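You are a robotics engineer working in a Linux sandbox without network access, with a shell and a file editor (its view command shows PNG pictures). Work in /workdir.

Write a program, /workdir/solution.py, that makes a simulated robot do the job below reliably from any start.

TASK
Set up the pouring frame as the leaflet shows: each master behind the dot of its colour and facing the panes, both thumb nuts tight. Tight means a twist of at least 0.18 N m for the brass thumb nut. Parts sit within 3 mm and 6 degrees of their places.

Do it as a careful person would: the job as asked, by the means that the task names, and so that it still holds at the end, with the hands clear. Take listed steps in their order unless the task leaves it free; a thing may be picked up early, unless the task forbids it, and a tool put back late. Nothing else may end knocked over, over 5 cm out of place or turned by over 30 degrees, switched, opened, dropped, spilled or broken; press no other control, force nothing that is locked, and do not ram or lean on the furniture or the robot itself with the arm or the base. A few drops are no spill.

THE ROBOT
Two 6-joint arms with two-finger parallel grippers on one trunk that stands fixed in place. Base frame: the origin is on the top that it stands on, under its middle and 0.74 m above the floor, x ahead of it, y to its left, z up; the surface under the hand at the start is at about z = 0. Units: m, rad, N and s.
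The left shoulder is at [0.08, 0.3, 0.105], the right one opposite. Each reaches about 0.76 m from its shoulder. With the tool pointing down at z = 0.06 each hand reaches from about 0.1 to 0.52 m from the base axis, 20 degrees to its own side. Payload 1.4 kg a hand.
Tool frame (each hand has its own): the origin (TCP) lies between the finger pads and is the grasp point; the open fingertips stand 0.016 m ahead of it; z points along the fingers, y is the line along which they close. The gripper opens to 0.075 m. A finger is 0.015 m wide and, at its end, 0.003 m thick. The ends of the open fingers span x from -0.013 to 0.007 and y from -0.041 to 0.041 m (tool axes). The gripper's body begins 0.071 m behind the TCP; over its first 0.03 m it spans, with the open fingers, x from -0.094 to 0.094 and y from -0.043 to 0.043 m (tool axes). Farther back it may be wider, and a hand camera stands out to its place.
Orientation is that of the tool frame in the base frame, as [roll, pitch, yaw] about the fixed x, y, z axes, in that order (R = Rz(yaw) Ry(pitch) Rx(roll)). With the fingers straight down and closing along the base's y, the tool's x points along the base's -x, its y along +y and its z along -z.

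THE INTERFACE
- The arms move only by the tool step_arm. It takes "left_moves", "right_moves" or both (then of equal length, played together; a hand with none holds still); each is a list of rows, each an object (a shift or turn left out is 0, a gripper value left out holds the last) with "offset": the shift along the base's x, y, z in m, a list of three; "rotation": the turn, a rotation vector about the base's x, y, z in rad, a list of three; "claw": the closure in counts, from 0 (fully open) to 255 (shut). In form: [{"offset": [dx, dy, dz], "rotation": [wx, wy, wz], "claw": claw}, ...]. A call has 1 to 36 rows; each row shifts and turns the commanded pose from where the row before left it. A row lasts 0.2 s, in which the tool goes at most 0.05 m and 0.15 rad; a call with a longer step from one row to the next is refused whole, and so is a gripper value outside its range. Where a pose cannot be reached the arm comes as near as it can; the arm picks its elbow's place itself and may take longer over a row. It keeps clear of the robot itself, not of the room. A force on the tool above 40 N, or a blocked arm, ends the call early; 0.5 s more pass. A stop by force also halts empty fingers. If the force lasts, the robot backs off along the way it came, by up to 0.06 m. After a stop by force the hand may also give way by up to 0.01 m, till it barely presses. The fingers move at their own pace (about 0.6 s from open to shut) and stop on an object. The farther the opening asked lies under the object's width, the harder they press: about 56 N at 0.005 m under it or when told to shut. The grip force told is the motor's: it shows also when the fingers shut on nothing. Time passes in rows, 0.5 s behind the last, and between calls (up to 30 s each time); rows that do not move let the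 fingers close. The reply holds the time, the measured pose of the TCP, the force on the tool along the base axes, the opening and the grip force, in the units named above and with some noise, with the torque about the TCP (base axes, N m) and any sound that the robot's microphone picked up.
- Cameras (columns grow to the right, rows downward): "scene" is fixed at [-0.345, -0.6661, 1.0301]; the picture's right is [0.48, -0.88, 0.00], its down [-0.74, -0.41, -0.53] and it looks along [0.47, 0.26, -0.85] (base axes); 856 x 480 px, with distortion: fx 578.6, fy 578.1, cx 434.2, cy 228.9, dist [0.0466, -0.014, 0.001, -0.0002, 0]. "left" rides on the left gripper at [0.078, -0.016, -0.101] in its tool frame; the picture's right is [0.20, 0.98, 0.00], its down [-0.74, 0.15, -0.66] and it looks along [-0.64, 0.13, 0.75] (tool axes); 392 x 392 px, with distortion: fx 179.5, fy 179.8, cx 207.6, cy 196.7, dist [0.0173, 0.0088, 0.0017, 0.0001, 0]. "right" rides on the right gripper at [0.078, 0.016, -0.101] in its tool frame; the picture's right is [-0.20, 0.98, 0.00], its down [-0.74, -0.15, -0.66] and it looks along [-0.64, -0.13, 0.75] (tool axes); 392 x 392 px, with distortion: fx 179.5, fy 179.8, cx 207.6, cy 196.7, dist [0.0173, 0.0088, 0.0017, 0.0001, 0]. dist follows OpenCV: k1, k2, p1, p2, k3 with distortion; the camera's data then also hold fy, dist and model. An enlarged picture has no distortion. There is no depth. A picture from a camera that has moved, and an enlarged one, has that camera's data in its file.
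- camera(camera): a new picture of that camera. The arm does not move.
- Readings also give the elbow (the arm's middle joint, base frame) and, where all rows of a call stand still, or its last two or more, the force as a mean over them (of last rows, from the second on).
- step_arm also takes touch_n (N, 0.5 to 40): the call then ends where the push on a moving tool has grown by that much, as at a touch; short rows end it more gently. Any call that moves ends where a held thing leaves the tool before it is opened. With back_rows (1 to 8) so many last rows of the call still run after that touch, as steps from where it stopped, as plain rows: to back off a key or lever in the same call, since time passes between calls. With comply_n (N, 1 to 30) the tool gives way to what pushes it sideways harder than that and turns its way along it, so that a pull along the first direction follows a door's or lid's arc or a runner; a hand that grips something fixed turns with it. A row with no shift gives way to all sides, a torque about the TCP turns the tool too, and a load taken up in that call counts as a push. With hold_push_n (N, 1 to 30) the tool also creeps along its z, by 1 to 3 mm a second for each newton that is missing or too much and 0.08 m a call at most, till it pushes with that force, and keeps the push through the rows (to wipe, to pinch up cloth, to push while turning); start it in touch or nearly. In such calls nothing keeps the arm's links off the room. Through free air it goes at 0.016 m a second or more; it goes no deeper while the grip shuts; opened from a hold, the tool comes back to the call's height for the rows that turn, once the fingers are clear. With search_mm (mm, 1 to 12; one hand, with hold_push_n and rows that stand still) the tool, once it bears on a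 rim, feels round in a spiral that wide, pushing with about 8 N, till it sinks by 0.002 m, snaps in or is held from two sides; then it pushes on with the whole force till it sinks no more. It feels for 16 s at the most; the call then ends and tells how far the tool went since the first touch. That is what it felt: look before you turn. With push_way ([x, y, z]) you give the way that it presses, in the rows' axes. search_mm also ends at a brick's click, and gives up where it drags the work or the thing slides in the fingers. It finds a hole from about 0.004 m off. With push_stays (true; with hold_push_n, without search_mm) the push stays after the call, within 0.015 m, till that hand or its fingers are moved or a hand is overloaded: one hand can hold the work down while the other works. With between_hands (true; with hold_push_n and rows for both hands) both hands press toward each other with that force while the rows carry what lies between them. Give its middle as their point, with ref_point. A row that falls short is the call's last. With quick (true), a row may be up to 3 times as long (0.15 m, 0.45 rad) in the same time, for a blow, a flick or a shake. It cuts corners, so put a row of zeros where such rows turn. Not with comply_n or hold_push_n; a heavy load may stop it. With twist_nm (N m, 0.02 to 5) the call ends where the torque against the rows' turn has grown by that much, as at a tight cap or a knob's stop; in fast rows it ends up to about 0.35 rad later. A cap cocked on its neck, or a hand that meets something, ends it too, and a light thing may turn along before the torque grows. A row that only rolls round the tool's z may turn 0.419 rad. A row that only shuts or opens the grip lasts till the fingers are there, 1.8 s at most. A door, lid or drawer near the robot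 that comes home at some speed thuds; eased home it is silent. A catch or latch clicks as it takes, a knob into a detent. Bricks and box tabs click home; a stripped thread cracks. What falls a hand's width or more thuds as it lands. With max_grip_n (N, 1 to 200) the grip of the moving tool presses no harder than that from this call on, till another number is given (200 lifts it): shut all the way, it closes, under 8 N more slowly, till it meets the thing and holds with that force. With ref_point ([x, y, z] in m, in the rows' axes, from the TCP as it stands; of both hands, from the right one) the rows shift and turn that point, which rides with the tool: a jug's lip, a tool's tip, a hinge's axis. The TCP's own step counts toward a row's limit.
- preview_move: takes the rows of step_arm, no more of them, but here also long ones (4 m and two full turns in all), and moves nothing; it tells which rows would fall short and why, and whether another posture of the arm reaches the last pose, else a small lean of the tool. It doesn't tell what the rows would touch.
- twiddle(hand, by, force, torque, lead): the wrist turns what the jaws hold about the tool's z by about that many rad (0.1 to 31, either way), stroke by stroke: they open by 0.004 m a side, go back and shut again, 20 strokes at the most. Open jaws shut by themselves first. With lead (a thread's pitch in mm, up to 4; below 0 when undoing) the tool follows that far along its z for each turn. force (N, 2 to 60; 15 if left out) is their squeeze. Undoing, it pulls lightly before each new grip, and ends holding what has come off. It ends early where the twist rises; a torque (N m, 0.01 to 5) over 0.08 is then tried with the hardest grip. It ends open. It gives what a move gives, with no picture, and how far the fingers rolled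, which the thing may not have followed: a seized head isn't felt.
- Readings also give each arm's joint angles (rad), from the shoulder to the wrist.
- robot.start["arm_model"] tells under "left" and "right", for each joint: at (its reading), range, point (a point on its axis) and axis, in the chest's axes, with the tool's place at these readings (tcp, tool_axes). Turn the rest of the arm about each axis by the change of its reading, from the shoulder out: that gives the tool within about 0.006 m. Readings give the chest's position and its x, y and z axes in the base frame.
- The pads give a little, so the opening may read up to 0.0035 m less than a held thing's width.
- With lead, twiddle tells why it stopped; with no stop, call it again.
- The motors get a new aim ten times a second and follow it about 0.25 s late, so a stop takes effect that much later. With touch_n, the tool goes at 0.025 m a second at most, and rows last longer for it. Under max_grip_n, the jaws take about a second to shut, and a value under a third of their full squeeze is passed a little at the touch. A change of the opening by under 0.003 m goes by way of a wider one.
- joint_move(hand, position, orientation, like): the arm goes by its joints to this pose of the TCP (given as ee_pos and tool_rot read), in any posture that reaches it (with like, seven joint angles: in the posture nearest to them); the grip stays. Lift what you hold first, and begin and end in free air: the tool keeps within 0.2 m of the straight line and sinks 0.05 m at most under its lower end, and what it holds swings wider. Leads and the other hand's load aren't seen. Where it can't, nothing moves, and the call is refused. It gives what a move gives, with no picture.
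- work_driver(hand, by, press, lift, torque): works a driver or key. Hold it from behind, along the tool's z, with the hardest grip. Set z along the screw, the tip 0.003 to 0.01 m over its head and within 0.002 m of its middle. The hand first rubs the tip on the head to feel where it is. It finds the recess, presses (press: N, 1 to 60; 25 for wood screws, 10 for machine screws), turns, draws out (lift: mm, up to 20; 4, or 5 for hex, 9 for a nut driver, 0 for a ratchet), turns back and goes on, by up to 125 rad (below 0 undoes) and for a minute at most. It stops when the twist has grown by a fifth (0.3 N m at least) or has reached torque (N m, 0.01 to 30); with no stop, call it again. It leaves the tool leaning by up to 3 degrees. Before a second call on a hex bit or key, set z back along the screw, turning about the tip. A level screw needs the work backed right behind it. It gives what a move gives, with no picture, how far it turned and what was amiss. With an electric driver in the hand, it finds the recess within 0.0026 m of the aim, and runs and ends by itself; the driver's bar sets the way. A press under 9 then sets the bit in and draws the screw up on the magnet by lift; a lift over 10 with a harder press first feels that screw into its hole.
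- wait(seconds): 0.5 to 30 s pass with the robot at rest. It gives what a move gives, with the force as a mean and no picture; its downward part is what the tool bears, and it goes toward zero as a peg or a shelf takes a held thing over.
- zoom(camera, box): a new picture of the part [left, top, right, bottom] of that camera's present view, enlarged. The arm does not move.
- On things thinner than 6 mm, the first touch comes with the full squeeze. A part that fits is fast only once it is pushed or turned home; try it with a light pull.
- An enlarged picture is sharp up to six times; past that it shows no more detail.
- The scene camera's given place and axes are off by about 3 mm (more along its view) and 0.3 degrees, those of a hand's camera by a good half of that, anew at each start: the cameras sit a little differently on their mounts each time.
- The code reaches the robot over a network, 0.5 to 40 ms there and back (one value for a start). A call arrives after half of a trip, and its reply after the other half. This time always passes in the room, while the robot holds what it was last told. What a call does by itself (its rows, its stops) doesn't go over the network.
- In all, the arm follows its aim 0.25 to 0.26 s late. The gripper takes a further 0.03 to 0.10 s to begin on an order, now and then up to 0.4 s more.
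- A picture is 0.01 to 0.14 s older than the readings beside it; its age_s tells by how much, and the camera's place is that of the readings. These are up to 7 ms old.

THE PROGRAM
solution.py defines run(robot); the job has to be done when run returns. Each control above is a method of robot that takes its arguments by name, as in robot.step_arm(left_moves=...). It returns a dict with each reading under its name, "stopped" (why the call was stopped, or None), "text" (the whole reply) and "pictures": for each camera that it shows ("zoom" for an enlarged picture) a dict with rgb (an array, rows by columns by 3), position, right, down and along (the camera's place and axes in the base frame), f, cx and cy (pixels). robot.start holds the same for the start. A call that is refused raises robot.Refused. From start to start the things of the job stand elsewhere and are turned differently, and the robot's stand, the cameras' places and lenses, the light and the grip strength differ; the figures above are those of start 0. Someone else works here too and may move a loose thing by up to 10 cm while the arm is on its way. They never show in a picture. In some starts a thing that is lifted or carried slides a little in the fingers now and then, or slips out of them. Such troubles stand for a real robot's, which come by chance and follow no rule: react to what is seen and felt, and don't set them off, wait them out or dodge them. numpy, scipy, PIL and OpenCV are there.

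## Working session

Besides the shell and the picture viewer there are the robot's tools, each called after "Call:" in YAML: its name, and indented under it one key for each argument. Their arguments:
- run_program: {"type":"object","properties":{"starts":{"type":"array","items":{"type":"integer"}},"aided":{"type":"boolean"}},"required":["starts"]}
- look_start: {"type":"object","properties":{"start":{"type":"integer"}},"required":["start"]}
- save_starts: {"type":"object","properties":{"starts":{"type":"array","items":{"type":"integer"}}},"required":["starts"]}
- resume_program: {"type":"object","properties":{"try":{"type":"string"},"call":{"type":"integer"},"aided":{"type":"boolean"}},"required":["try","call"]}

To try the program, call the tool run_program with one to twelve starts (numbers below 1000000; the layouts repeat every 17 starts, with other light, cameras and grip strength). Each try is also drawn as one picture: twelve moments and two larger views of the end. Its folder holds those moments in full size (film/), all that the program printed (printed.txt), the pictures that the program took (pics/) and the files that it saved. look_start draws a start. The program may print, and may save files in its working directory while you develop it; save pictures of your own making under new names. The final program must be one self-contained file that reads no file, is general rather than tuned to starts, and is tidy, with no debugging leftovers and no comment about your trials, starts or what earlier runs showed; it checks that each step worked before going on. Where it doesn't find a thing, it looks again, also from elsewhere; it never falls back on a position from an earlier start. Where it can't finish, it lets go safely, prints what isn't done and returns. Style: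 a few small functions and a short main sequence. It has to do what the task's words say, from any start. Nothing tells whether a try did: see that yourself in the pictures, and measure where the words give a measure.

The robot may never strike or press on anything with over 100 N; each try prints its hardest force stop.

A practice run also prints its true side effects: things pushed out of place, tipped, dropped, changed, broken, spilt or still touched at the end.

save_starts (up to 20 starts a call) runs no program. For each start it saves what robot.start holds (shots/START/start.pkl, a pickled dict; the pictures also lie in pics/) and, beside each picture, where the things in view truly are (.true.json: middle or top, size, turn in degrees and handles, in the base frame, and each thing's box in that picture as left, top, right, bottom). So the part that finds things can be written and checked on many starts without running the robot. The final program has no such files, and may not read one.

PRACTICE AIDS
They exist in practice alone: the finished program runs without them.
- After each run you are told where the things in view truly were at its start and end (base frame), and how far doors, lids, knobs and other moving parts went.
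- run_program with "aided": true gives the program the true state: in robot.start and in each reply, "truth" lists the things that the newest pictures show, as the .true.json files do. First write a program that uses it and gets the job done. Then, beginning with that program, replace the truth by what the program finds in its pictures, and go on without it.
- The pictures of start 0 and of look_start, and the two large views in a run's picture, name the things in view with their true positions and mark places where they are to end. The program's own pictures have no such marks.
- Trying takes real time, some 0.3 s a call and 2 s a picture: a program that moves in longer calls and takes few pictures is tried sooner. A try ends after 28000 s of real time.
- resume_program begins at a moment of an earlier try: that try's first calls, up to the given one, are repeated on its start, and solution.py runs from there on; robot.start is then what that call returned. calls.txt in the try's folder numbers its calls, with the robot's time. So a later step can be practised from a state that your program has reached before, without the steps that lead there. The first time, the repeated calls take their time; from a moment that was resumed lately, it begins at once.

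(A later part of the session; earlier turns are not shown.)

```bash
cd /workdir; cat dev/g_plan.py dev/h_hands.py
```

```text
# ---------------------------------------------------------------- keeping clear, choosing grips and routes

def padded(points, pad):
    return np.c_[points, np.broadcast_to(pad, len(points))]


def hand_points():
    """Points on one finger and on the rest of the hand, each with the room it needs."""
    finger = np.vstack([FINGER.blocks[0].skin(4 * MM), FINGER.blocks[1].skin(11 * MM)])
    body = [box((-94, 6), (-43, 43), (-62, -90)), np.r_[box([6], (-25, 25), (-78, -90)), box([94], (-28, 28), (-94, -120))]]
    return (padded(finger, np.clip(-0.06 * finger[:, 2], 0, None)),
            np.vstack([padded(Block(b).skin(16 * MM), 7 * MM) for b in body]
                      + [padded(box([-44], [0], (-110, -140)), 42 * MM)]))


FINGER_POINTS, BODY_POINTS = hand_points()
BODY_CORNERS = BODY_POINTS[ConvexHull(BODY_POINTS[:, :3]).vertices, :3]
TABLE = box((-900, 900), (-1500, 1500), (-900, 0))
POLE = [box((-200, 65), (-75, 75), (0, 80)), box((-200, 30), (-110, 110), (80, 200)),
        box((-300, -20), (-200, 200), (200, 600))]
ARM_BASE = [box((-55, 55), (-55, 55), (0, 140)), box((-45, 45), (-110, 110), (0, 60))]
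LINK, HAND = box((-75, 75), (-75, 75), (-20, 320)), box((-100, 100), (-50, 50), (-220, 16))
PARKED = {"left": np.array([1.9, -0.3, 1.8, 1.2, 0, 0]), "right": np.array([-1.9, -0.3, 1.8, 1.2, 0, 0])}
MARGIN, BRUSHING = 0.3 * MM, -4 * MM
CARRYING = np.array([(-0.1, 1.45, 1.2), (-0.4, 1.6, 1.3), (0.0, 1.2, 1.2), (-0.6, 1.6, 1.35)])
Way = collections.namedtuple("Way", "blocked cost roomy corners path gaps")


def box_gaps(points, pads, boxes):
    """For sets of points (N, P, 3): the least distance from each set to each box (pose, corners), up to 4 cm."""
    gaps = np.full((len(points), len(boxes)), 0.04)
    low, high = (points - pads[:, None]).min(1), (points + pads[:, None]).max(1)
    points = np.moveaxis(points, 2, 0).astype(np.float32)
    for k, (T, corners) in enumerate(boxes):
        extent = act(T, corners)
        near = ((low < extent.max(0) + 0.04) & (high > extent.min(0) - 0.04)).all(1)
        if near.any():
            B = inv(T @ shift(*(corners.min(0) + corners.max(0)) / 2)).astype(np.float32)
            out = np.abs(np.tensordot(B[:3, :3], points[:, near], 1) + B[:3, 3, None, None])
            out -= np.ptp(corners, axis=0)[:, None, None] / 2
            gaps[near, k] = np.minimum((out.max(0) - pads).min(1), 0.04)
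    return gaps


def arm_boxes(arm):
    """An arm's links and hand as boxes: it stays where it is while it holds something, and else it is parked."""
    q = arm.q if arm.load else PARKED[arm.name]
    links = [pose(turn(UP * q[0]) @ turn([0, pitch, 0]), place) for pitch, place in zip((q[1], q[1] + q[2] - CRANK), forward(q)[1])]
    return [(arm.truth.stand @ T, LINK) for T in links] + [(arm.truth.tool(q), HAND)]


class Room:
    """The things found so far, and what else the arms must keep clear of."""

    def __init__(self, robot):
        self.scene, self.arms = Camera(robot, "scene"), [Arm(robot, name) for name in BASES]
        self.frame = Thing("frame", FRAME)
        self.things = [self.frame] + [Thing(name, shape) for name, shape in BOARDS.items()]
        self.things += [Part(name) for name in KINDS for _ in range(COUNTS.get(name, 1))]
        for name, slots, z in (("divider", DIVIDER_SLOTS, 4), ("pane", PANE_SLOTS, 5)):
            for part, x in zip(self.named(name), slots):
                part.lodge(shift(x * MM, 0, z * MM), self.named(name + " board")[0])
        for name, y in zip(MASTERS, MASTER_HOLES):
            self.named(name)[0].lodge(shift(24.2 * MM, y * MM, 5 * MM), self.named("master board")[0])
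        self.back, self.dots, self.green, self.margin = 0.44, [], 0.0, MARGIN

    def named(self, name):
        return [t for t in self.things if t.name == name]

    def others(self, *left_out):
        return [t for t in self.things if t.known and t not in left_out]

    def is_free(self, place):
        return not any(t.holder is place.holder and norm((t.anchor - place.seat)[:3, 3]) < 6 * MM for t in self.others())

    def slabs_under(self, point, margin):
        """Those of the frame, the boards and the loose plate that lie at that place."""
        return [t for t in self.others() if t.name in SLAB_TINTS and t.holder is None
                and (np.abs(act(inv(t.pose), point))[:2] < t.shape.points.max(0)[:2] + margin).all()]

    def floors(self, point):
        """The heights on which something may lie at that place."""
        return [0.0] + [t.shape.solids[0].points[:, 2].max() for t in self.slabs_under(point, 8 * MM)]

    def riders(self, thing):
        """The dividers or panes that stand in a board; they count to its outline."""
        return [t for t in self.things if t.holder is thing and thing.name == t.name + " board"]

    def screens(self, thing, T=None):
        """The shapes and poses of the known things that may hide this one, were it at T."""
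        return [(t.shape, T @ t.seat if t.holder is thing and T is not None else t.pose)
                for t in self.others(thing, *self.riders(thing)) if t.sure or t.holder is thing]

    def other_arm(self, arm):
        return self.arms[1 - self.arms.index(arm)]

    def nearest_arm(self, point):
        return min(self.arms, key=lambda arm: norm(point - BASES[arm.name]))

    def gaps(self, arm, q, width, load=None, left_out=None):
        """For joint angles (N, 6): the arm's distances to all things, and how far it reaches behind the work."""
        jaws = [(FINGER_POINTS + (0, width / 2, 0, 0)) * (1, s, 1, 1) for s in (1, -1)]
        cloud = np.vstack(jaws + [BODY_POINTS] + ([] if load is None else [padded(act(load.seat, load.shape.skin), 0)]))
        joints = act(arm.truth.stand, forward(q)[1])
        points = np.concatenate([act(arm.truth.tool(q), cloud[:, :3]), np.swapaxes(joints[1:], 0, 1)], 1)
        pads = np.r_[cloud[:, 3], 0.055, 0.05, 0.045]
        boxes = [(np.eye(4), corners) for corners in [TABLE] + POLE] + arm_boxes(self.other_arm(arm))
        boxes += [(a.truth.stand, corners) for a in self.arms for corners in ARM_BASE]
        boxes += [(t.pose, corners) for t in self.others(arm.load, left_out) for corners in t.shape.boxes]
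        upper, hand = (joints[1] - joints[0])[:, None], points[:, :-3:7] - joints[0][:, None]
        along = np.clip((hand * upper).sum(2, keepdims=True) / UPPER_ARM ** 2, 0, 1)
        own = (norm(hand - along * upper, axis=2) - pads[:-3:7]).min(1) - 0.045
        behind = (points[..., 0] + pads - 0.25 * points[..., 2]).max(1) - self.back
        return np.c_[box_gaps(points, pads, boxes), own], behind

    def costs(self, arm, poses, rise, width, part, margin):
        """How awkward it is to stand at each tool pose and to rise from there; infinite where the margin is lacking."""
        T = poses.reshape(-1, 4, 4)
        cost, low = np.full(len(T), np.inf), act(T, BODY_CORNERS)[..., 2].min(1)
        tips = act(T, box((-5.5, 6.2), (-width / 2 / MM, width / 2 / MM), [15.5]))[..., 2].min(1)
        ok = np.flatnonzero((low > 0) & (tips > margin) & (T[:, 2, 2] < 0))
        q = arm.truth.joints(T[ok])
        spare = np.minimum(leeway(q), leeway(arm.truth.joints(shift(z=rise) @ T[ok]))) - 0.05
        within = np.flatnonzero(spare > max(20 * min(margin, 0), -0.04))
        for k in (within[first:first + 300] for first in range(0, len(within), 300)):
            gaps, behind = self.gaps(arm, q[k], width, left_out=part)
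            cost[ok[k]] = (np.where(gaps > margin, 8 * np.exp(-gaps / (2.5 * MM)), np.inf).sum(1)
                           + 8 * np.exp(-gaps[:, 1:11].min(1) / (6 * MM))
                           + 3 * np.exp(-spare[k] / 0.07) + np.logaddexp(0, behind / (8 * MM))
                           + np.logaddexp(0, (0.05 - low[ok[k]]) / (10 * MM)))
        for mishap in arm.mishaps:
            cost[ok] += 12 * np.exp(-norm((q - mishap) * (3, 3, 3, 2, 2, 0.7), axis=1) ** 2)
        return cost.reshape(poses.shape[:-2])

    def clear_above(self, arm, T, least, width):
        """Joint angles straight above T, at least that high, where the hand and its load are well clear."""
        heights = least + np.arange(12) * 0.01
        q = arm.truth.joints(shift(z=heights) @ T)
        gaps = self.gaps(arm, q, width, arm.load)[0].min(1)
        merit = np.minimum(gaps, 0.025) - 0.05 * heights
        return q[np.where(np.minimum.accumulate(leeway(q)) > 0.05, merit, -1 - heights).argmax()]

    def way(self, arm, corners):
        """A way through these joint angles; it is blocked where it goes into something deeper than its ends do."""
        path = np.vstack([corners[0]] + [np.linspace(a, b, int(norm((b - a) * (2, 2, 2, 1, 1, 1)) / 0.07) + 2)[1:]
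                                         for a, b in zip(corners, corners[1:])])
        gaps, behind = self.gaps(arm, path, arm.width, arm.load)
        gaps, ends = gaps.min(1), gaps[[0, -1]].min()
        risk = 10 * np.exp(-gaps / (5 * MM)) + 0.3 * np.logaddexp(0, behind / (8 * MM)) + 0.02
        return Way(gaps.min() < min(0, ends - 1 * MM), risk.sum(), gaps.min() > min(0.02, ends - 2 * MM), corners, path, gaps)

    def route(self, arm, goal):
        """A clear way to the goal, lifted towards a carrying posture as needed, and the pace for each of its points."""
        ends, rng = np.array([arm.q, goal]), np.random.default_rng(0)
        best = self.way(arm, ends[[0, 0, 1, 1]])
        for share, posture in itertools.product((0.3, 0.6, 1), CARRYING) if best.gaps.min() < 0.03 else ():
            lifted = ends + share * (np.c_[ends[:, 0], [posture] * 2, (0, 0), ends[:, 5]] - ends)
            best = min(best, self.way(arm, [arm.q, *lifted, goal]), key=lambda way: (way.blocked, way.cost))
        for _ in itertools.takewhile(lambda _: best.blocked or not best.roomy, range(60)):
            varied = np.clip(best.corners[1:3] + rng.normal(0, 0.2, (2, 6)) * (rng.random((2, 6)) < 0.4), LOWEST + 0.1, HIGHEST - 0.1)
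            best = min(best, self.way(arm, [arm.q, *varied, goal]), key=lambda way: (way.blocked, way.cost))
        if best.blocked:
            raise Trouble("no clear way for the %s arm" % arm.name)
        return best.path[1:], np.clip(best.gaps[1:], 0.008, 0.04)


# ---------------------------------------------------------------- picking and placing

RAISED = np.array([0, -0.1, 1.45, 1.2, 0, 0])
JAW_ROOM, LET_GO = 14 * MM, 8 * MM
HOPS = [(0, 0), (0, 0), (0, 2), (0, -2), (1.3, 0), (-1.3, 0), (0, 4), (0, -4)]


def wake(arm):
    """Lifts the hand away from the table and parks it; on the way, measures how its camera sits."""
    arm.glide(shift(z=0.03) @ arm.pose)
    views = []
    for goal in (RAISED, PARKED[arm.name]):
        arm.follow(np.linspace(arm.q, goal, 30)[1:])
        views.append(arm.view(act(arm.pose, OPEN_FINGERS.points), 8 * MM))
    find_mount(arm, views)


def move(room, arm, goal):
    """Goes through free air to the joint angles."""
    for _ in range(3):
        if arm.follow(*room.route(arm, goal)):
            return
        if arm.reply["stopped"] and not arm.fell_short:
            break
        if norm(offset(arm.read, forward(goal)[0])[3:]) < 0.02:
            return
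    raise Trouble("the %s arm was stopped on its way" % arm.name)


def park(room, arms):
    for arm in arms:
        if np.abs(arm.q - PARKED[arm.name]).max() > 0.15:
            move(room, arm, PARKED[arm.name])


def travel(room, arm, goal):
    park(room, [room.other_arm(arm)])
    move(room, arm, goal)


def turn_costs(room, arm, part, T, turns, tools, rise, width, margin):
    """What each turn of each tool pose on a part at T costs; one that is askew costs more."""
    return room.costs(arm, T @ turns[:, None] @ tools, rise, width, part, margin) + 100 * (1 - turns[:, 2, 2:3])


def grip_costs(room, part, T, turns, ways, rise, spare, costs):
    """Adds to the costs, for each arm and each grip of a part at T, what its best turn costs."""
    tools, widths, own = (np.array(column) for column in zip(*ways))
    costs = costs + np.tile(own / 2, (len(room.arms), 1))
    for (k, arm), width in itertools.product(enumerate(room.arms), set(widths)):
        alike = (widths == width) & np.isfinite(costs[k])
        if alike.any():
            costs[k, alike] += turn_costs(room, arm, part, T, turns, tools[alike], rise, width + spare, room.margin).min(0)
    return costs


def take_costs(room, part, T, turns, ways, costs=0.0):
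    return grip_costs(room, part, T, turns, ways, 0.025, JAW_ROOM, costs)


def give_costs(room, part, place, ways, costs=0.0):
    return grip_costs(room, part, place.pose, part.turns_for(place), ways, place.sink + 0.008, LET_GO, costs)


def best_turn(room, arm, part, T, turns, tool, rise, width):
    costs = turn_costs(room, arm, part, T, turns, tool, rise, width, BRUSHING)
    if np.isinf(costs.min()):
        raise Trouble("there is no room for the hand at the %s" % part.name)
    return turns[costs.argmin()]


def pick(room, arm, part, grip):
    held, width, _ = grip
    opening = width + JAW_ROOM
    tool = best_turn(room, arm, part, part.pose, part.approaches, held, 0.025, opening) @ held
    over = act(part.pose, part.shape.points)[:, 2].max() - act(part.pose @ tool, (0, 0, 16 * MM))[2] + 8 * MM
    arm.set_jaws(opening)
    travel(room, arm, room.clear_above(arm, part.pose @ tool, over + 0.025, opening))
    for again in (False, True):
        locate(room, arm, part, again)
        arm.settle(shift(z=over) @ part.pose @ tool)
    part.haunts, part.rescued = [Place(part.holder, part.anchor, 11 * MM if part.holder else 0.0)], part.fallen
    arrived = arm.settle(shift(z=2 * MM * part.fallen) @ part.pose @ tool)
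    if part.fallen:
        arm.glide(shift(z=-2 * MM) @ part.pose @ tool, pace=0.002, trust=0.0)
    slide = in_plane(arm.pose @ PINCH, arm.pose @ inv(tool), part.pose)
    if not (arrived and arm.shut_on(width)):
        let_go(arm, opening)
        part.lose()
        raise Trouble("the fingers missed the %s" % part.name)
    arm.load, part.slack = part, part.kind.slack + spread(2, 0.5) * part.fallen
    part.put(slide @ inv(held), arm)
    arm.glide(shift(z=16 * MM) @ arm.pose, pace=0.006)
    arm.follow(room.clear_above(arm, arm.pose, 0.01, arm.width), pace=0.02)
    locate_load(room, arm)


def lower(arm, goal, enough):
    """Pushes the load gently down to its goal, wriggling and rocking where it catches; False if it does not get there."""
    held = inv(arm.load.seat)
    wriggle, left = 0, (arm.pose - goal @ held)[2, 3]
    while wriggle < 4:
        before, lead = left, shift(z=max(left - (9 + wriggle) * MM, -4 * MM)) @ goal
        circle = [nudge(lead, wriggle * np.array([np.cos(a) * DEG * 0.8, 0, 0, np.cos(a) * 1.5 * MM, np.sin(a) * 1.5 * MM, 0]))
                  for a in np.arange(9 if wriggle else 0) * np.pi / 4]
        arm.follow(arm.truth.joints(np.array(circle + [lead]) @ held), pace=0.003, trust=0.0)
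        left = (arm.pose - goal @ held)[2, 3]
        if norm((arm.load.pose - goal)[:2, 3]) > 4.2 * MM:
            break
        if left < enough and before - left < 2 * MM:
            return True
        wriggle = 0 if before - left > 5 * MM or left < 1.5 * MM else wriggle + 1
    return False


def check_former(room, arm, place):
    """Checks that the former under a master's place still stands in its hole."""
    for former in room.named("former"):
        if former.holder is room.frame is place.holder and norm((former.anchor - place.seat)[:2, 3]) < 6 * MM:
            if not is_seen(room, arm, former, 0.0):
                former.lose()
                raise Trouble("a former may be out of its hole")


def put_in(room, arm, place):
    """Takes the load to the place and seats it; where it catches on the rim, looks closer and tries a little to the side."""
    part = arm.load
    turned = best_turn(room, arm, part, place.pose, part.turns_for(place), inv(part.seat), place.sink + 0.008, arm.width + LET_GO)
    travel(room, arm, room.clear_above(arm, place.pose @ turned @ inv(part.seat), place.sink + 0.02, arm.width))
    part.haunts = [part.haunts[0], place]
    enough = min(0.5 * place.sink, 6 * MM) + 8 * MM * tilt_of(turned) if place.holder else 5 * MM
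    for hop, (x, y) in enumerate(HOPS):
        aim = turned @ shift(x * MM, y * MM)
        if hop and part.name in MASTERS:
            check_former(room, arm, place)
        if place.holder and not part.kind.round and (hop or part.rescued or part.shape is PANE):
            watch_load(room, arm, place.holder)
        for height in (9 * MM, 3 * MM + 0.03 * place.sink):
            if place.holder:
                sight(room, arm, place.holder)
            locate_load(room, arm)
            arm.settle(shift(z=place.sink + height) @ place.pose @ aim @ inv(part.seat), 0.7 * MM)
        if lower(arm, place.pose @ aim, enough):
            released = part.pose
            part.put(place.seat @ flat(0, 0, yaw_of(turned)), place.holder)
            part.haunts, part.met = [place], SURE
            part.seen_at(released)
            return let_go(arm, arm.width + 2 * MM + LET_GO)
        arm.glide(shift(z=1.15 * place.sink + 14 * MM) @ place.pose @ aim @ inv(part.seat), pace=0.006, trust=0.0)
    raise Trouble("the %s does not go in" % part.name)


def let_go(arm, opening):
    arm.load = None
    arm.set_jaws(opening)
    arm.glide(shift(z=30 * MM) @ arm.pose, pace=0.008, trust=0.0)


# ---------------------------------------------------------------- turning the nuts

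TWIST, PROOF_TWIST = 0.22, 0.28


def widest_stroke(room, nut):
    """The arm and the tool poses on the nut that make the best clockwise stroke."""
    strokes, turns = [], nut.kind.turns[::-1]
    for arm, (tool, width, cost) in itertools.product(room.arms, nut.kind.grips):
        costs = room.costs(arm, nut.pose @ turns @ tool, 0.02, width + JAW_ROOM, nut, room.margin)
        for first, count in itertools.product(range(len(turns)), range(4, 14)):
            steps = np.arange(first, first + count) % len(turns)
            strokes.append((count / (1 + 0.3 * costs[steps].max() + 3 * cost), arm, turns[steps] @ tool))
    merit, arm, tools = max(strokes, key=lambda stroke: stroke[0])
    if merit == 0:
        raise Trouble("there is no room to turn the nut")
    return arm, tools


def stroke(arm, nut, tools, pace, twist):
    """Grips, turns under a light push, opens and swings back; gives how far it turned if the twist ended it, else None."""
    arm.settle(nut.pose @ tools[0], 1.5 * MM)
    if not arm.shut_on(nut.kind.grips[0][1]):
        let_go(arm, nut.kind.grips[0][1] + JAW_ROOM)
        raise Trouble("the fingers missed the nut")
    arm.follow(arm.truth.joints(shift(z=-4 * MM) @ nut.pose @ tools[1:]), pace, trust=0.0, twist_nm=twist)
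    resisted = "torque" in (arm.reply["stopped"] or "")
    angles = norm(offset(nut.pose @ tools, arm.pose)[:, :3], axis=1)
    arm.set_jaws(nut.kind.grips[0][1] + JAW_ROOM)
    arm.follow(arm.truth.joints(nut.pose @ tools[angles.argmin()::-1]), trust=0.0)
    return angles[0] if resisted else None


def tighten(room, nut):
    """Turns the nut down till a slow stroke meets the proof twist almost at once, and the nut is seen on the plate."""
    nut.put(shift(0, nut.anchor[1, 3], (PLATE_TOP + 1.5) * MM), room.frame)
    arm, tools = widest_stroke(room, nut)
    arm.set_jaws(nut.kind.grips[0][1] + JAW_ROOM)
    travel(room, arm, room.clear_above(arm, nut.pose @ tools[0], 0.035, arm.width))
    sight(room, arm, room.frame)
    arm.settle(shift(z=20 * MM) @ nut.pose @ tools[0])
    ended = None
    for _ in range(400 // len(tools)):
        proving = ended is not None
        sight(room, arm, room.frame)
        ended = stroke(arm, nut, tools, *((0.012, PROOF_TWIST) if proving else (0.04, TWIST)))
        if proving and ended is not None and ended < 30 * DEG:
            nut.tight = height_error(room, arm, nut) < 1 * MM
            break
    let_go(arm, arm.width)
    if not nut.tight:
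        raise Trouble("the nut does not come tight on the plate")
```

```bash
cd /workdir; cat dev/i_find.py
```

```text
# ---------------------------------------------------------------- finding things

CELL = 3 * MM
GROUND = np.mgrid[-0.03:0.64:CELL, -0.88:0.58:CELL, 0:1].transpose(1, 2, 3, 0)[:, :, 0]
MIDDLE = np.array([0.24, 0.0, 0.0])
SURVEY = [np.array([x, y, 0]) for y in (-0.02, -0.3, -0.58, 0.24, 0.48) for x in (0.42, 0.17)]
TABLE_TINT, WOOD, BLUE, GREY = (0, 0, -0.2), (0.32, -0.16, 0.15), (-0.46, 0.62, -0.7), (0.14, 0.15, -0.25)
SLAB_TINTS = {"frame": GREY, "plate": BLUE, "master board": WOOD, "divider board": WOOD, "pane board": WOOD}
DOT_TINTS = {"silver": (0.16, 0.11, 0.5), "gold": (0.33, -0.6, 0.15), "copper": (0.63, -0.32, 0), "teal": (-0.65, 0.07, 0)}
MASTER_TINTS = {"silver": (0.17, 0.03, 0), "gold": (0.36, -0.93, 0), "copper": (0.74, -0.57, 0), "teal": (-0.6, 0.03, 0)}


def tints(rgb):
    """Red and blue against green, and lightness, as logarithms."""
    red, green, blue = np.moveaxis(np.log(rgb.astype(np.float32) + 8), -1, 0)
    return np.stack([red - green, blue - green, (red + green + blue) / 3], -1)


def table_tints(view, eye):
    """The picture's tints, with the green table's as zero."""
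    tint = tints(view.rgb)
    uv = view.pixels(act(inv(eye), GROUND))
    seen = view.read(tint, uv)[view.inside(uv)]
    green = seen[(seen[:, 0] < -0.03) & (seen[:, 0] + seen[:, 1] < -0.17) & (seen[:, 2] > 4.2)]
    return tint - (np.median(green, 0) if len(green) > 500 else np.float32([-0.13, -0.13, 5]))


def from_above(view, eye, tint, colours, z):
    """A map of where the colours show at that height."""
    uv = view.pixels(act(inv(eye), GROUND + UP * z))
    alike = np.max([np.exp(-0.5 * (((tint - colour) / (0.12, 0.12, 0.6)) ** 2).sum(-1)) for colour in colours], 0)
    return view.read(np.minimum(2 * alike, 1).astype(np.float32), uv) * view.inside(uv)


def slab_guesses(view, eye, tint, thing):
    """Places where a rectangle of the thing's size and colour shows; for the frame, with its row of dots."""
    half = thing.shape.solids[0].points.max(0)
    slab = from_above(view, eye, tint, [SLAB_TINTS[thing.name]], half[2])
    dots = from_above(view, eye, tint, [DOT_TINTS[name] for name in ("gold", "copper", "teal")], half[2])
    table = from_above(view, eye, tint, [TABLE_TINT], 0)
    patch, yaws, scores = np.mgrid[-48:49, -48:49].transpose(1, 2, 0) * CELL, np.arange(-90, 90, 4) * DEG, []
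    for yaw in yaws:
        local = np.abs(patch @ turn(UP * yaw)[:2, :2])
        beyond = (local - half[:2]).max(-1)
        inner, rim = beyond < 0, (beyond > 3 * MM) & (beyond < 15 * MM)
        scores.append(cv2.filter2D(slab, -1, inner / inner.sum() - rim / rim.sum(), borderType=cv2.BORDER_CONSTANT))
        scores[-1] *= cv2.filter2D(table, -1, rim / rim.sum()) > 0.55
        if thing.name == "frame":
            spots = np.hypot(local[..., 0] + DOTS * MM, np.abs(local[..., 1] - 50 * MM) - 25 * MM) < 5 * MM
            scores[-1] *= np.minimum(cv2.filter2D(dots, -1, 8 * spots / spots.sum()), 1.5)
    best = np.max(scores, 0)
    peaks = np.argwhere((best == cv2.dilate(best, np.ones((21, 21)))) & (best > 0.25))
    return [flat(*GROUND[i, j, :2], yaws[np.argmax([s[i, j] for s in scores])])
            for i, j in sorted(peaks, key=lambda ij: -best[tuple(ij)])[:3]]


def shows_colour_of(name, tint):
    """Which pixels have about the colour of that part."""
    red, blue, light = np.moveaxis(tint, -1, 0)
    if name in ("silver", "divider"):
        return (red > 0.07) & (blue > -0.05) & (blue < 0.35) & (light > -0.8)
    if name == "teal":
        return (red < -0.3) & (blue < 0.3)
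    if name == "copper":
        return (red > 0.5) & (blue < -0.3)
    return (blue < -0.4) & (red > 0.05) & (red < -0.9 * blue)


def colour_patches(room, view, eye, tint, part):
    """A map of where the part's colour shows, other than on known parts; for a lost part, where it stands out."""
    patches = shows_colour_of(part.name, tint)
    if part.near is not None:
        patches &= norm((tints(view.rgb) - tints(cv2.medianBlur(view.rgb, 41))) * (1, 1, 0.6), axis=2) > 0.13
    patches = cv2.dilate(patches.astype(np.uint8), np.ones((3, 3)))
    for thing in room.others():
        points = act(inv(eye) @ thing.pose, thing.shape.points)
        if thing.sure and thing.name not in (*SLAB_TINTS, "pane") and points[:, 2].min() > 0.05:
            hull = cv2.convexHull(view.pixels(points).round().astype(np.int32))
            cv2.polylines(cv2.fillConvexPoly(patches, hull, 0), [hull], True, 0, 4)
    return patches


def part_guesses(room, view, eye, tint, part):
    """Places where a small patch of the part's colour shows on the table or the plate; for a lost part, on any slab."""
    _, _, stats, centres = cv2.connectedComponentsWithStats(colour_patches(room, view, eye, tint, part))
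    green, guesses = from_above(view, eye, tint, [TABLE_TINT], 0) > 0.9, []
    for ray, area in zip(view.rays(centres[1:]) @ eye[:3, :3].T, stats[1:, 4]):
        depth = (8 * MM - eye[2, 3]) / min(ray[2], -0.01)
        spot = eye[:3, 3] + ray * depth
        if not 8 * MM < np.sqrt(area) * depth / view.f < 55 * MM:
            continue
        if part.near is None and any(t.name != "plate" for t in room.slabs_under(spot, 5 * MM)):
            continue
        if room.slabs_under(spot, 30 * MM) or green[norm(GROUND - spot, axis=2) < 40 * MM].sum() * CELL ** 2 > 0.0029:
            guesses += [flat(*(spot + ray * floor / ray[2])[:2], 0, floor) for floor in room.floors(spot)]
    return guesses if part.near is None else sorted(guesses, key=lambda guess: norm(guess[:3, 3] - part.near))[:12]


def is_on_table(room, T):
    """Whether that place lies within the outline of the large green patches seen so far."""
    green = cv2.morphologyEx((room.green > 0).astype(np.uint8), cv2.MORPH_OPEN, np.ones((7, 7)))
    patches = cv2.findContours(green, cv2.RETR_EXTERNAL, cv2.CHAIN_APPROX_SIMPLE)[0]
    large = [patch for patch in patches if cv2.contourArea(patch) * CELL ** 2 > 0.025]
    i, j = (T[:2, 3] - GROUND[0, 0, :2]) / CELL
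    return bool(large) and cv2.pointPolygonTest(cv2.convexHull(np.vstack(large)), (j, i), False) > 0


def credit(view, eye, thing, T):
    """How far to believe a match: less where much of the thing is out of sight, or where a part lacks its colour."""
    C, bare = inv(eye) @ T, copy.copy(view)
    uv, bare.screens = view.samples(thing.shape, C)[1], []
    seen = view.inside(view.pixels(act(C, thing.shape.skin))).mean() * len(uv) / (len(bare.samples(thing.shape, C)[1]) + 1)
    if thing.name in SLAB_TINTS or not len(uv):
        return min(1, 1.5 * seen)
    coloured = cv2.dilate(shows_colour_of(thing.name, table_tints(view, eye)).astype(np.float32), np.ones((7, 7)))
    return min(1, 1.5 * seen, 2 * view.read(coloured, uv[None]).mean())


def stances(thing, guess):
    """The ways in which a thing may lie at a guessed place, in groups of like poses; a lost part may lean on something."""
    spot = guess[:3, 3]
    if thing.name in SLAB_TINTS:
        halves = [swung(guess, spot, UP, half + np.array([0, -2.5, 2.5, -5, 5])) for half in (0, 180)]
        return [half for half in halves if thing.near is None or not thing.known or half[0][:3, 0] @ thing.pose[:3, 0] >= 0]
    tilts = {*thing.kind.rests, 50} if thing.kind.round else thing.kind.rests
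    groups = [[(tilt, 0)] for tilt in sorted(tilts) if thing.near is not None or tilt <= 90]
    if thing.near is not None:
        groups += [[(tilt, 0) for tilt in (28, 68, 145)]] if thing.kind.round else [
            [(tilt, roll) for tilt in (45, 68, 90, 115)] for roll in (0, 45, 90, 135)]
    return [[T for tilt, roll in group
             for T in swung(thing.shape.resting(*spot, tilt, roll), spot, UP, range(0, 360, 12) if tilt % 180 or not thing.kind.round else [0])]
            for group in groups]


def recognise(room, camera, guess, things):
    """Enlarges a guessed place, tries each thing there, the plainest ways first, and takes note of the best match."""
    ways = sorted([(thing, starts) for thing in things for starts in stances(thing, guess)], key=lambda way: len(way[1]))
    view, tries = camera.view(np.vstack([act(T, thing.shape.points) for thing, starts in ways for T in starts]), 15 * MM), []
    for thing, starts in ways if view else ():
        upright, shape = tilt_of(starts[0]) < 20 * DEG, thing.shape.joined(room.riders(thing))
        if len(starts) <= 5 or max((met for met, _, _ in tries), default=0) < (SURE if thing.near is None else 0.9):
            doubt = lying_doubt(shape, starts[0], 4, 8) + seen_from(camera.pose, starts[0], camera.doubt) / 2
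            reach = 15 * MM if thing.name in SLAB_TINTS else max(shape.length / 2.6, 9 * MM)
            T, _, met = match(camera, shape, starts, doubt if upright else loose_doubt(shape, 7, 6), reach,
                              room.screens(thing, starts[0]), [view])
            tries.append((met * credit(view, camera.eye, thing, T), thing.name, level(T, guess[2, 3]) if upright else T))
    if tries:
        take_note(room, *max(tries, key=lambda attempt: attempt[0]))


def take_note(room, met, name, T):
    """Keeps a match where it betters what is known; two boards can't be in one place."""
    rivals = [t for t in room.named(name) if t.holder is None]
    close = [t for t in room.others() if norm((t.pose - T)[:2, 3]) < (55 if name in BOARDS else 15) * MM]
    thing = min([t for t in rivals if t in close] or rivals, key=lambda t: t.met)
    clashes = [t for t in close if t is not thing and t.holder is None and (t.name in BOARDS) == (name in BOARDS) and t.name != "plate"]
    if met > max(thing.met, LIKELY, *(t.met for t in clashes)):
        for other in clashes:
            other.lose()
        thing.put(T)
        thing.met = met


def scan(room, camera, wanted):
    """Searches one wide picture for the wanted things that are not yet sure."""
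    view, eye = camera.view(), camera.eye
    tint = table_tints(view, eye)
    room.green += (from_above(view, eye, tint, [TABLE_TINT], 0) > 0.9) - from_above(view, eye, tint, [WOOD], 0).round()
    for thing in [t for t in wanted if t.name in SLAB_TINTS and not t.sure]:
        for guess in slab_guesses(view, eye, tint, thing):
            taken = any(t.met > 0.9 and t.name != "plate" for t in room.slabs_under(guess[:3, 3], 5 * MM))
            if not taken and (thing is room.frame or is_on_table(room, guess)):
                recognise(room, camera, guess, [thing])
    parts = list({t.name: t for t in wanted if t.name not in SLAB_TINTS and not t.sure}.values())
    for guess in part_guesses(room, view, eye, tint, parts[0]) if parts else ():
        if not all(t.sure for t in wanted) and is_on_table(room, guess):
            recognise(room, camera, guess, parts)


def lookouts(room, arm, points, ways=(-UP,)):
    """Joint angles, well clear of everything, at which the hand camera sees the points past the fingers; the best first."""
    points = np.atleast_2d(points)
    bearing = np.arctan2(*(points.mean(0) - BASES[arm.name])[1::-1])
    q = np.random.default_rng(0).uniform([bearing - 1, -0.9, 0.6, 0.4, -1, -1.8], [bearing + 1, 1.0, 2.2, 1.35, 1, 1.8], (20000, 6))
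    T = arm.truth.tool(q)
    eye = T @ arm.mount
    seen, ray = act(inv(eye), points), points.mean(0) - eye[:, :3, 3]
    far, hidden = norm(ray, axis=1), (np.abs(seen[..., :2] / seen[..., 2:] - (0, -0.6)) > (0.95, 0.42)).any(2).mean(1)
    cost = 4 * (1 - seen.mean(1) @ unit((0, -0.4, 1)) / far) + 3 * (1 - np.inner(ray, ways).max(1) / far)
    cost += 20 * (far - 0.36) ** 2 + hidden
    order = [k for k in cost.argsort() if T[k, 2, 3] > 0.17 and leeway(q[k]) > 0.15][:500]
    gaps, behind = room.gaps(arm, q[order], FULLY_OPEN)
    return q[order][(gaps.min(1) > 0.03) & (behind < -0.02)]


def look_at(room, arm, point, ways=(-UP,)):
    for q in lookouts(room, arm, point, ways)[:1]:
        travel(room, arm, q)


def examine(room, part):
    """Measures a fallen part from four sides, as it may lean on something; forgets it where that doesn't bear it out."""
    shape, arm, T, mets = part.shape, room.nearest_arm(part.pose[:3, 3]), part.pose, []
    doubt = loose_doubt(shape, 9, 7)
    for side in ((1, 0), (-1, 0), (0, 1), (0, -1)):
        middle = act(T, shape.middle)
        look_at(room, arm, middle, [unit((*side, -1.7))])
        swings = swung(T, middle, T[:3, 1], (0, -12, 12, -24, 24) if len(mets) < 2 else (0,))
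        seen, info, met = match(arm, shape, swings, doubt, 12 * MM, room.screens(part))
        if met > SEEN:
            T, doubt = seen, inv(inv(doubt) + info) + loose_doubt(shape, 2, 1.2)
        mets.append(met)
    low = act(T, shape.points)[:, 2].min()
    drop = min((low - floor for floor in room.floors(act(T, shape.middle))), key=abs)
    part.met = float(sorted(mets)[-2] > LIKELY and low > -6 * MM)
    part.put(shift(z=-drop if abs(drop) < 3 * MM else max(-low, 0)) @ T if part.met else None)


def find(room, wanted):
    """Looks for things from one place after another, first near where they were lost, till all are sure."""
    near = wanted[0].near
    spots = SURVEY if near is None else sorted(SURVEY + [near] + [near + 0.1 * unit(MIDDLE - near)], key=lambda spot: norm(spot - near))
    for rank, spot in itertools.product((0, 25), spots):
        if all(t.met >= (LIKELY if rank else SURE) for t in wanted):
            break
        arm, seats = room.nearest_arm(spot), [t.seat for t in wanted]
        for q in lookouts(room, arm, spot)[rank:rank + 1]:
            travel(room, arm, q)
            scan(room, arm, wanted)
        if rank:
            scan(room, room.scene, wanted)
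        for thing, seat in zip(wanted, seats):
            if thing.known and thing.fallen and thing.seat is not seat:
                examine(room, thing)


def is_seen_from_above(room, arm, part):
    """Looks from up to four sides whether a part is where it should be."""
    for q in lookouts(room, arm, part.pose[:3, 3])[:80:20]:
        travel(room, arm, q)
        if is_seen(room, arm, part, 5 * MM):
            return True
    return False


def watch_load(room, arm, thing):
    """Measures with the other hand how a part held over the thing has slid, which the holding hand sees poorly."""
    sight(room, arm, thing)
    part, other, hand = arm.load, room.other_arm(arm), inv(thing.pose) @ arm.pose
    ways, anchor, best = [unit(side * arm.pose[:3, 1] - 0.5 * UP) for side in (1, -1)], part.anchor, 0.65
    for q in lookouts(room, other, act(part.pose, part.shape.middle) - 0.04 * UP, ways)[:12:3]:
        move(room, other, q)
        if is_sighted(room, other, thing):
            pinch, guess = thing.pose @ hand @ PINCH, thing.pose @ hand @ anchor
            doubt = seen_from(pinch, guess, spread((0.7, 4, 0.4), (4, 0.8, 4)) + part.slack * part.rescued)
            swings = [T for step in np.outer((0, -5 * MM, 5 * MM), np.cross(pinch[:3, 1], UP))
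                      for T in swung(shift(*step) @ guess, pinch[:3, 3], pinch[:3, 1], range(-12, 13, 2))]
            T, _, met = match(other, part.shape, swings, doubt, 0, room.screens(part) + arm.screens(),
                              [other.view(act(guess, part.shape.points), 20 * MM)])
            if met > best:
                best = met
                part.put(in_plane(pinch, guess, T) @ anchor, arm)
        if best > 0.85:
            break
    park(room, [other])


def is_in_a_haunt(room, part):
    """Looks whether a lost part has stayed in, or slid into, a place on its board or on the frame."""
    while part.haunts:
        place = part.haunts.pop()
        if place.holder:
            part.put(place.seat, place.holder)
            if is_seen_from_above(room, room.nearest_arm(part.pose[:3, 3]), part):
                return True
            part.put(None)
    return False


def check_frame(room):
    """Looks whether the masters, and the formers without one, still stand in the frame."""
    for part in room.things[::-1]:
        if part.holder is room.frame and part.name in ("former", *MASTERS):
            bare = room.is_free(Place(room.frame, shift(z=13 * MM) @ part.anchor, 0.0))
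            if bare and not is_seen_from_above(room, room.nearest_arm(part.pose[:3, 3]), part):
                part.lose()


def find_lost(room):
    """Finds anew the frame and the boards that are in doubt, and the parts that are lost; gives what it looked for."""
    lost = [thing for thing in room.things if thing.holder is None and thing.met < LIKELY]
    for thing in lost:
        if not isinstance(thing, Part) or not is_in_a_haunt(room, thing) and thing.kind.rests:
            find(room, [thing])
    return lost


def look_again(room):
    """Finds what is lost; where a part may have fallen on the open frame, also what it has knocked out."""
    lost = [thing for thing in find_lost(room) if thing.near is not None and (not thing.known or thing.fallen)]
    if room.named("plate")[0].holder is None and any(room.frame in room.slabs_under(thing.near, 0.06) for thing in lost):
        check_frame(room)
        find_lost(room)


def calibrate(room, arm):
    """Sights the frame in several postures, as unlike as can be."""
    frame, corners = room.frame, act(room.frame.anchor, FRAME.boxes[0])
    taken = [lookouts(room, arm, corners)[0]]
    while len(arm.truth.sightings) < 6 and len(taken) < 12:
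        travel(room, arm, taken[-1])
        if not arm.truth.sightings:
            anchor, frame.met = frame.anchor, 0.0
            scan(room, arm, [frame])
            if frame.met:
                arm.truth.learn(arm.q, anchor @ inv(frame.pose) @ arm.pose, spread(4, 25))
            frame.put(anchor)
        is_sighted(room, arm, frame)
        choices = lookouts(room, arm, corners)[:80]
        taken.append(choices[norm((choices[:, None] - taken) * (2, 2, 2, 2, 1.5, 0.7), axis=2).min(1).argmax()])
    frame.met = 1.0


def recentre(room):
    """Corrects the frame's place so that, measured from it, the arms stand where they are known to."""
    left, right = (arm.truth.stand[:3, 3] for arm in room.arms)
    change = shift(BASES["left"][0]) @ inv(flat(*(left + right)[:2] / 2, np.arctan2(*(left - right)[:2] * (-1, 1))))
    room.frame.put(change @ room.frame.anchor)
    for arm in room.arms:
        arm.truth.sightings = [(q, change @ T, weight) for q, T, weight in arm.truth.sightings]
        arm.truth.refit()


def colours_on(room, thing, patches, colours):
    """Which of the four colours each of four patches on the thing has; turns the thing about where only that fits."""
    arm = room.nearest_arm(thing.pose[:3, 3])
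    for q in lookouts(room, arm, act(thing.pose, thing.shape.boxes[0]))[:40:5]:
        travel(room, arm, q)
        view = is_sighted(room, arm, thing) and arm.view(act(thing.pose, thing.shape.points), 30 * MM)
        for half in (np.eye(4), flat(0, 0, np.pi)) if view else ():
            uv = view.pixels(act(inv(arm.eye) @ thing.pose @ half, patches))
            seen = np.median(view.read(table_tints(view, arm.eye), uv), 1)
            unlike = norm((seen[:, None] - list(colours.values())) * (1, 0.6, 0.1), axis=2)
            order = linear_sum_assignment(unlike)[1]
            if unlike[range(4), order].max() < 0.3:
                thing.put(thing.anchor @ half)
                return [list(colours)[k] for k in order]
    thing.mistrust()
    raise Trouble("the colours on the %s are not clear" % thing.name)


def get_bearings(room):
    """Finds the frame, and measures the arms and the fixed camera against it."""
    scan(room, room.scene, [room.frame])
    find(room, [room.frame])
    if not room.frame.known:
        raise Trouble("the frame is not found")
    for arm in room.arms[::-1]:
        calibrate(room, arm)
    recentre(room)
    T, _, met = match(room.scene, FRAME, [room.frame.anchor], spread((0.3, 0.3, 1), (10, 10, 0.5)), 25 * MM)
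    if met > LIKELY:
        room.scene.wide.T = room.frame.anchor @ inv(level(T)) @ room.scene.pose


def survey(room):
    """Finds the other things, and the colours of the frame's dots and of the masters."""
    find(room, [t for t in room.things if t.holder is None])
    for board in BOARDS:
        if not room.named(board)[0].known:
            raise Trouble("the %s is not found" % board)
    room.back = max(act(t.pose, t.shape.points)[:, 0].max() for t in room.others() if t.name in SLAB_TINTS) + 0.02
    room.dots = colours_on(room, room.frame, np.array([ring(3, DECK, DOTS, y) for y in CELLS]), DOT_TINTS)
    board, seats = room.named("master board")[0], [room.named(name)[0].seat for name in MASTERS]
    hoops = np.array([act(seat, slab(disc(10.4, 28.7), 0.7)) for seat in seats])
    for name, seat in zip(colours_on(room, board, hoops, MASTER_TINTS), seats):
        room.named(name)[0].lodge(seat, board)
```

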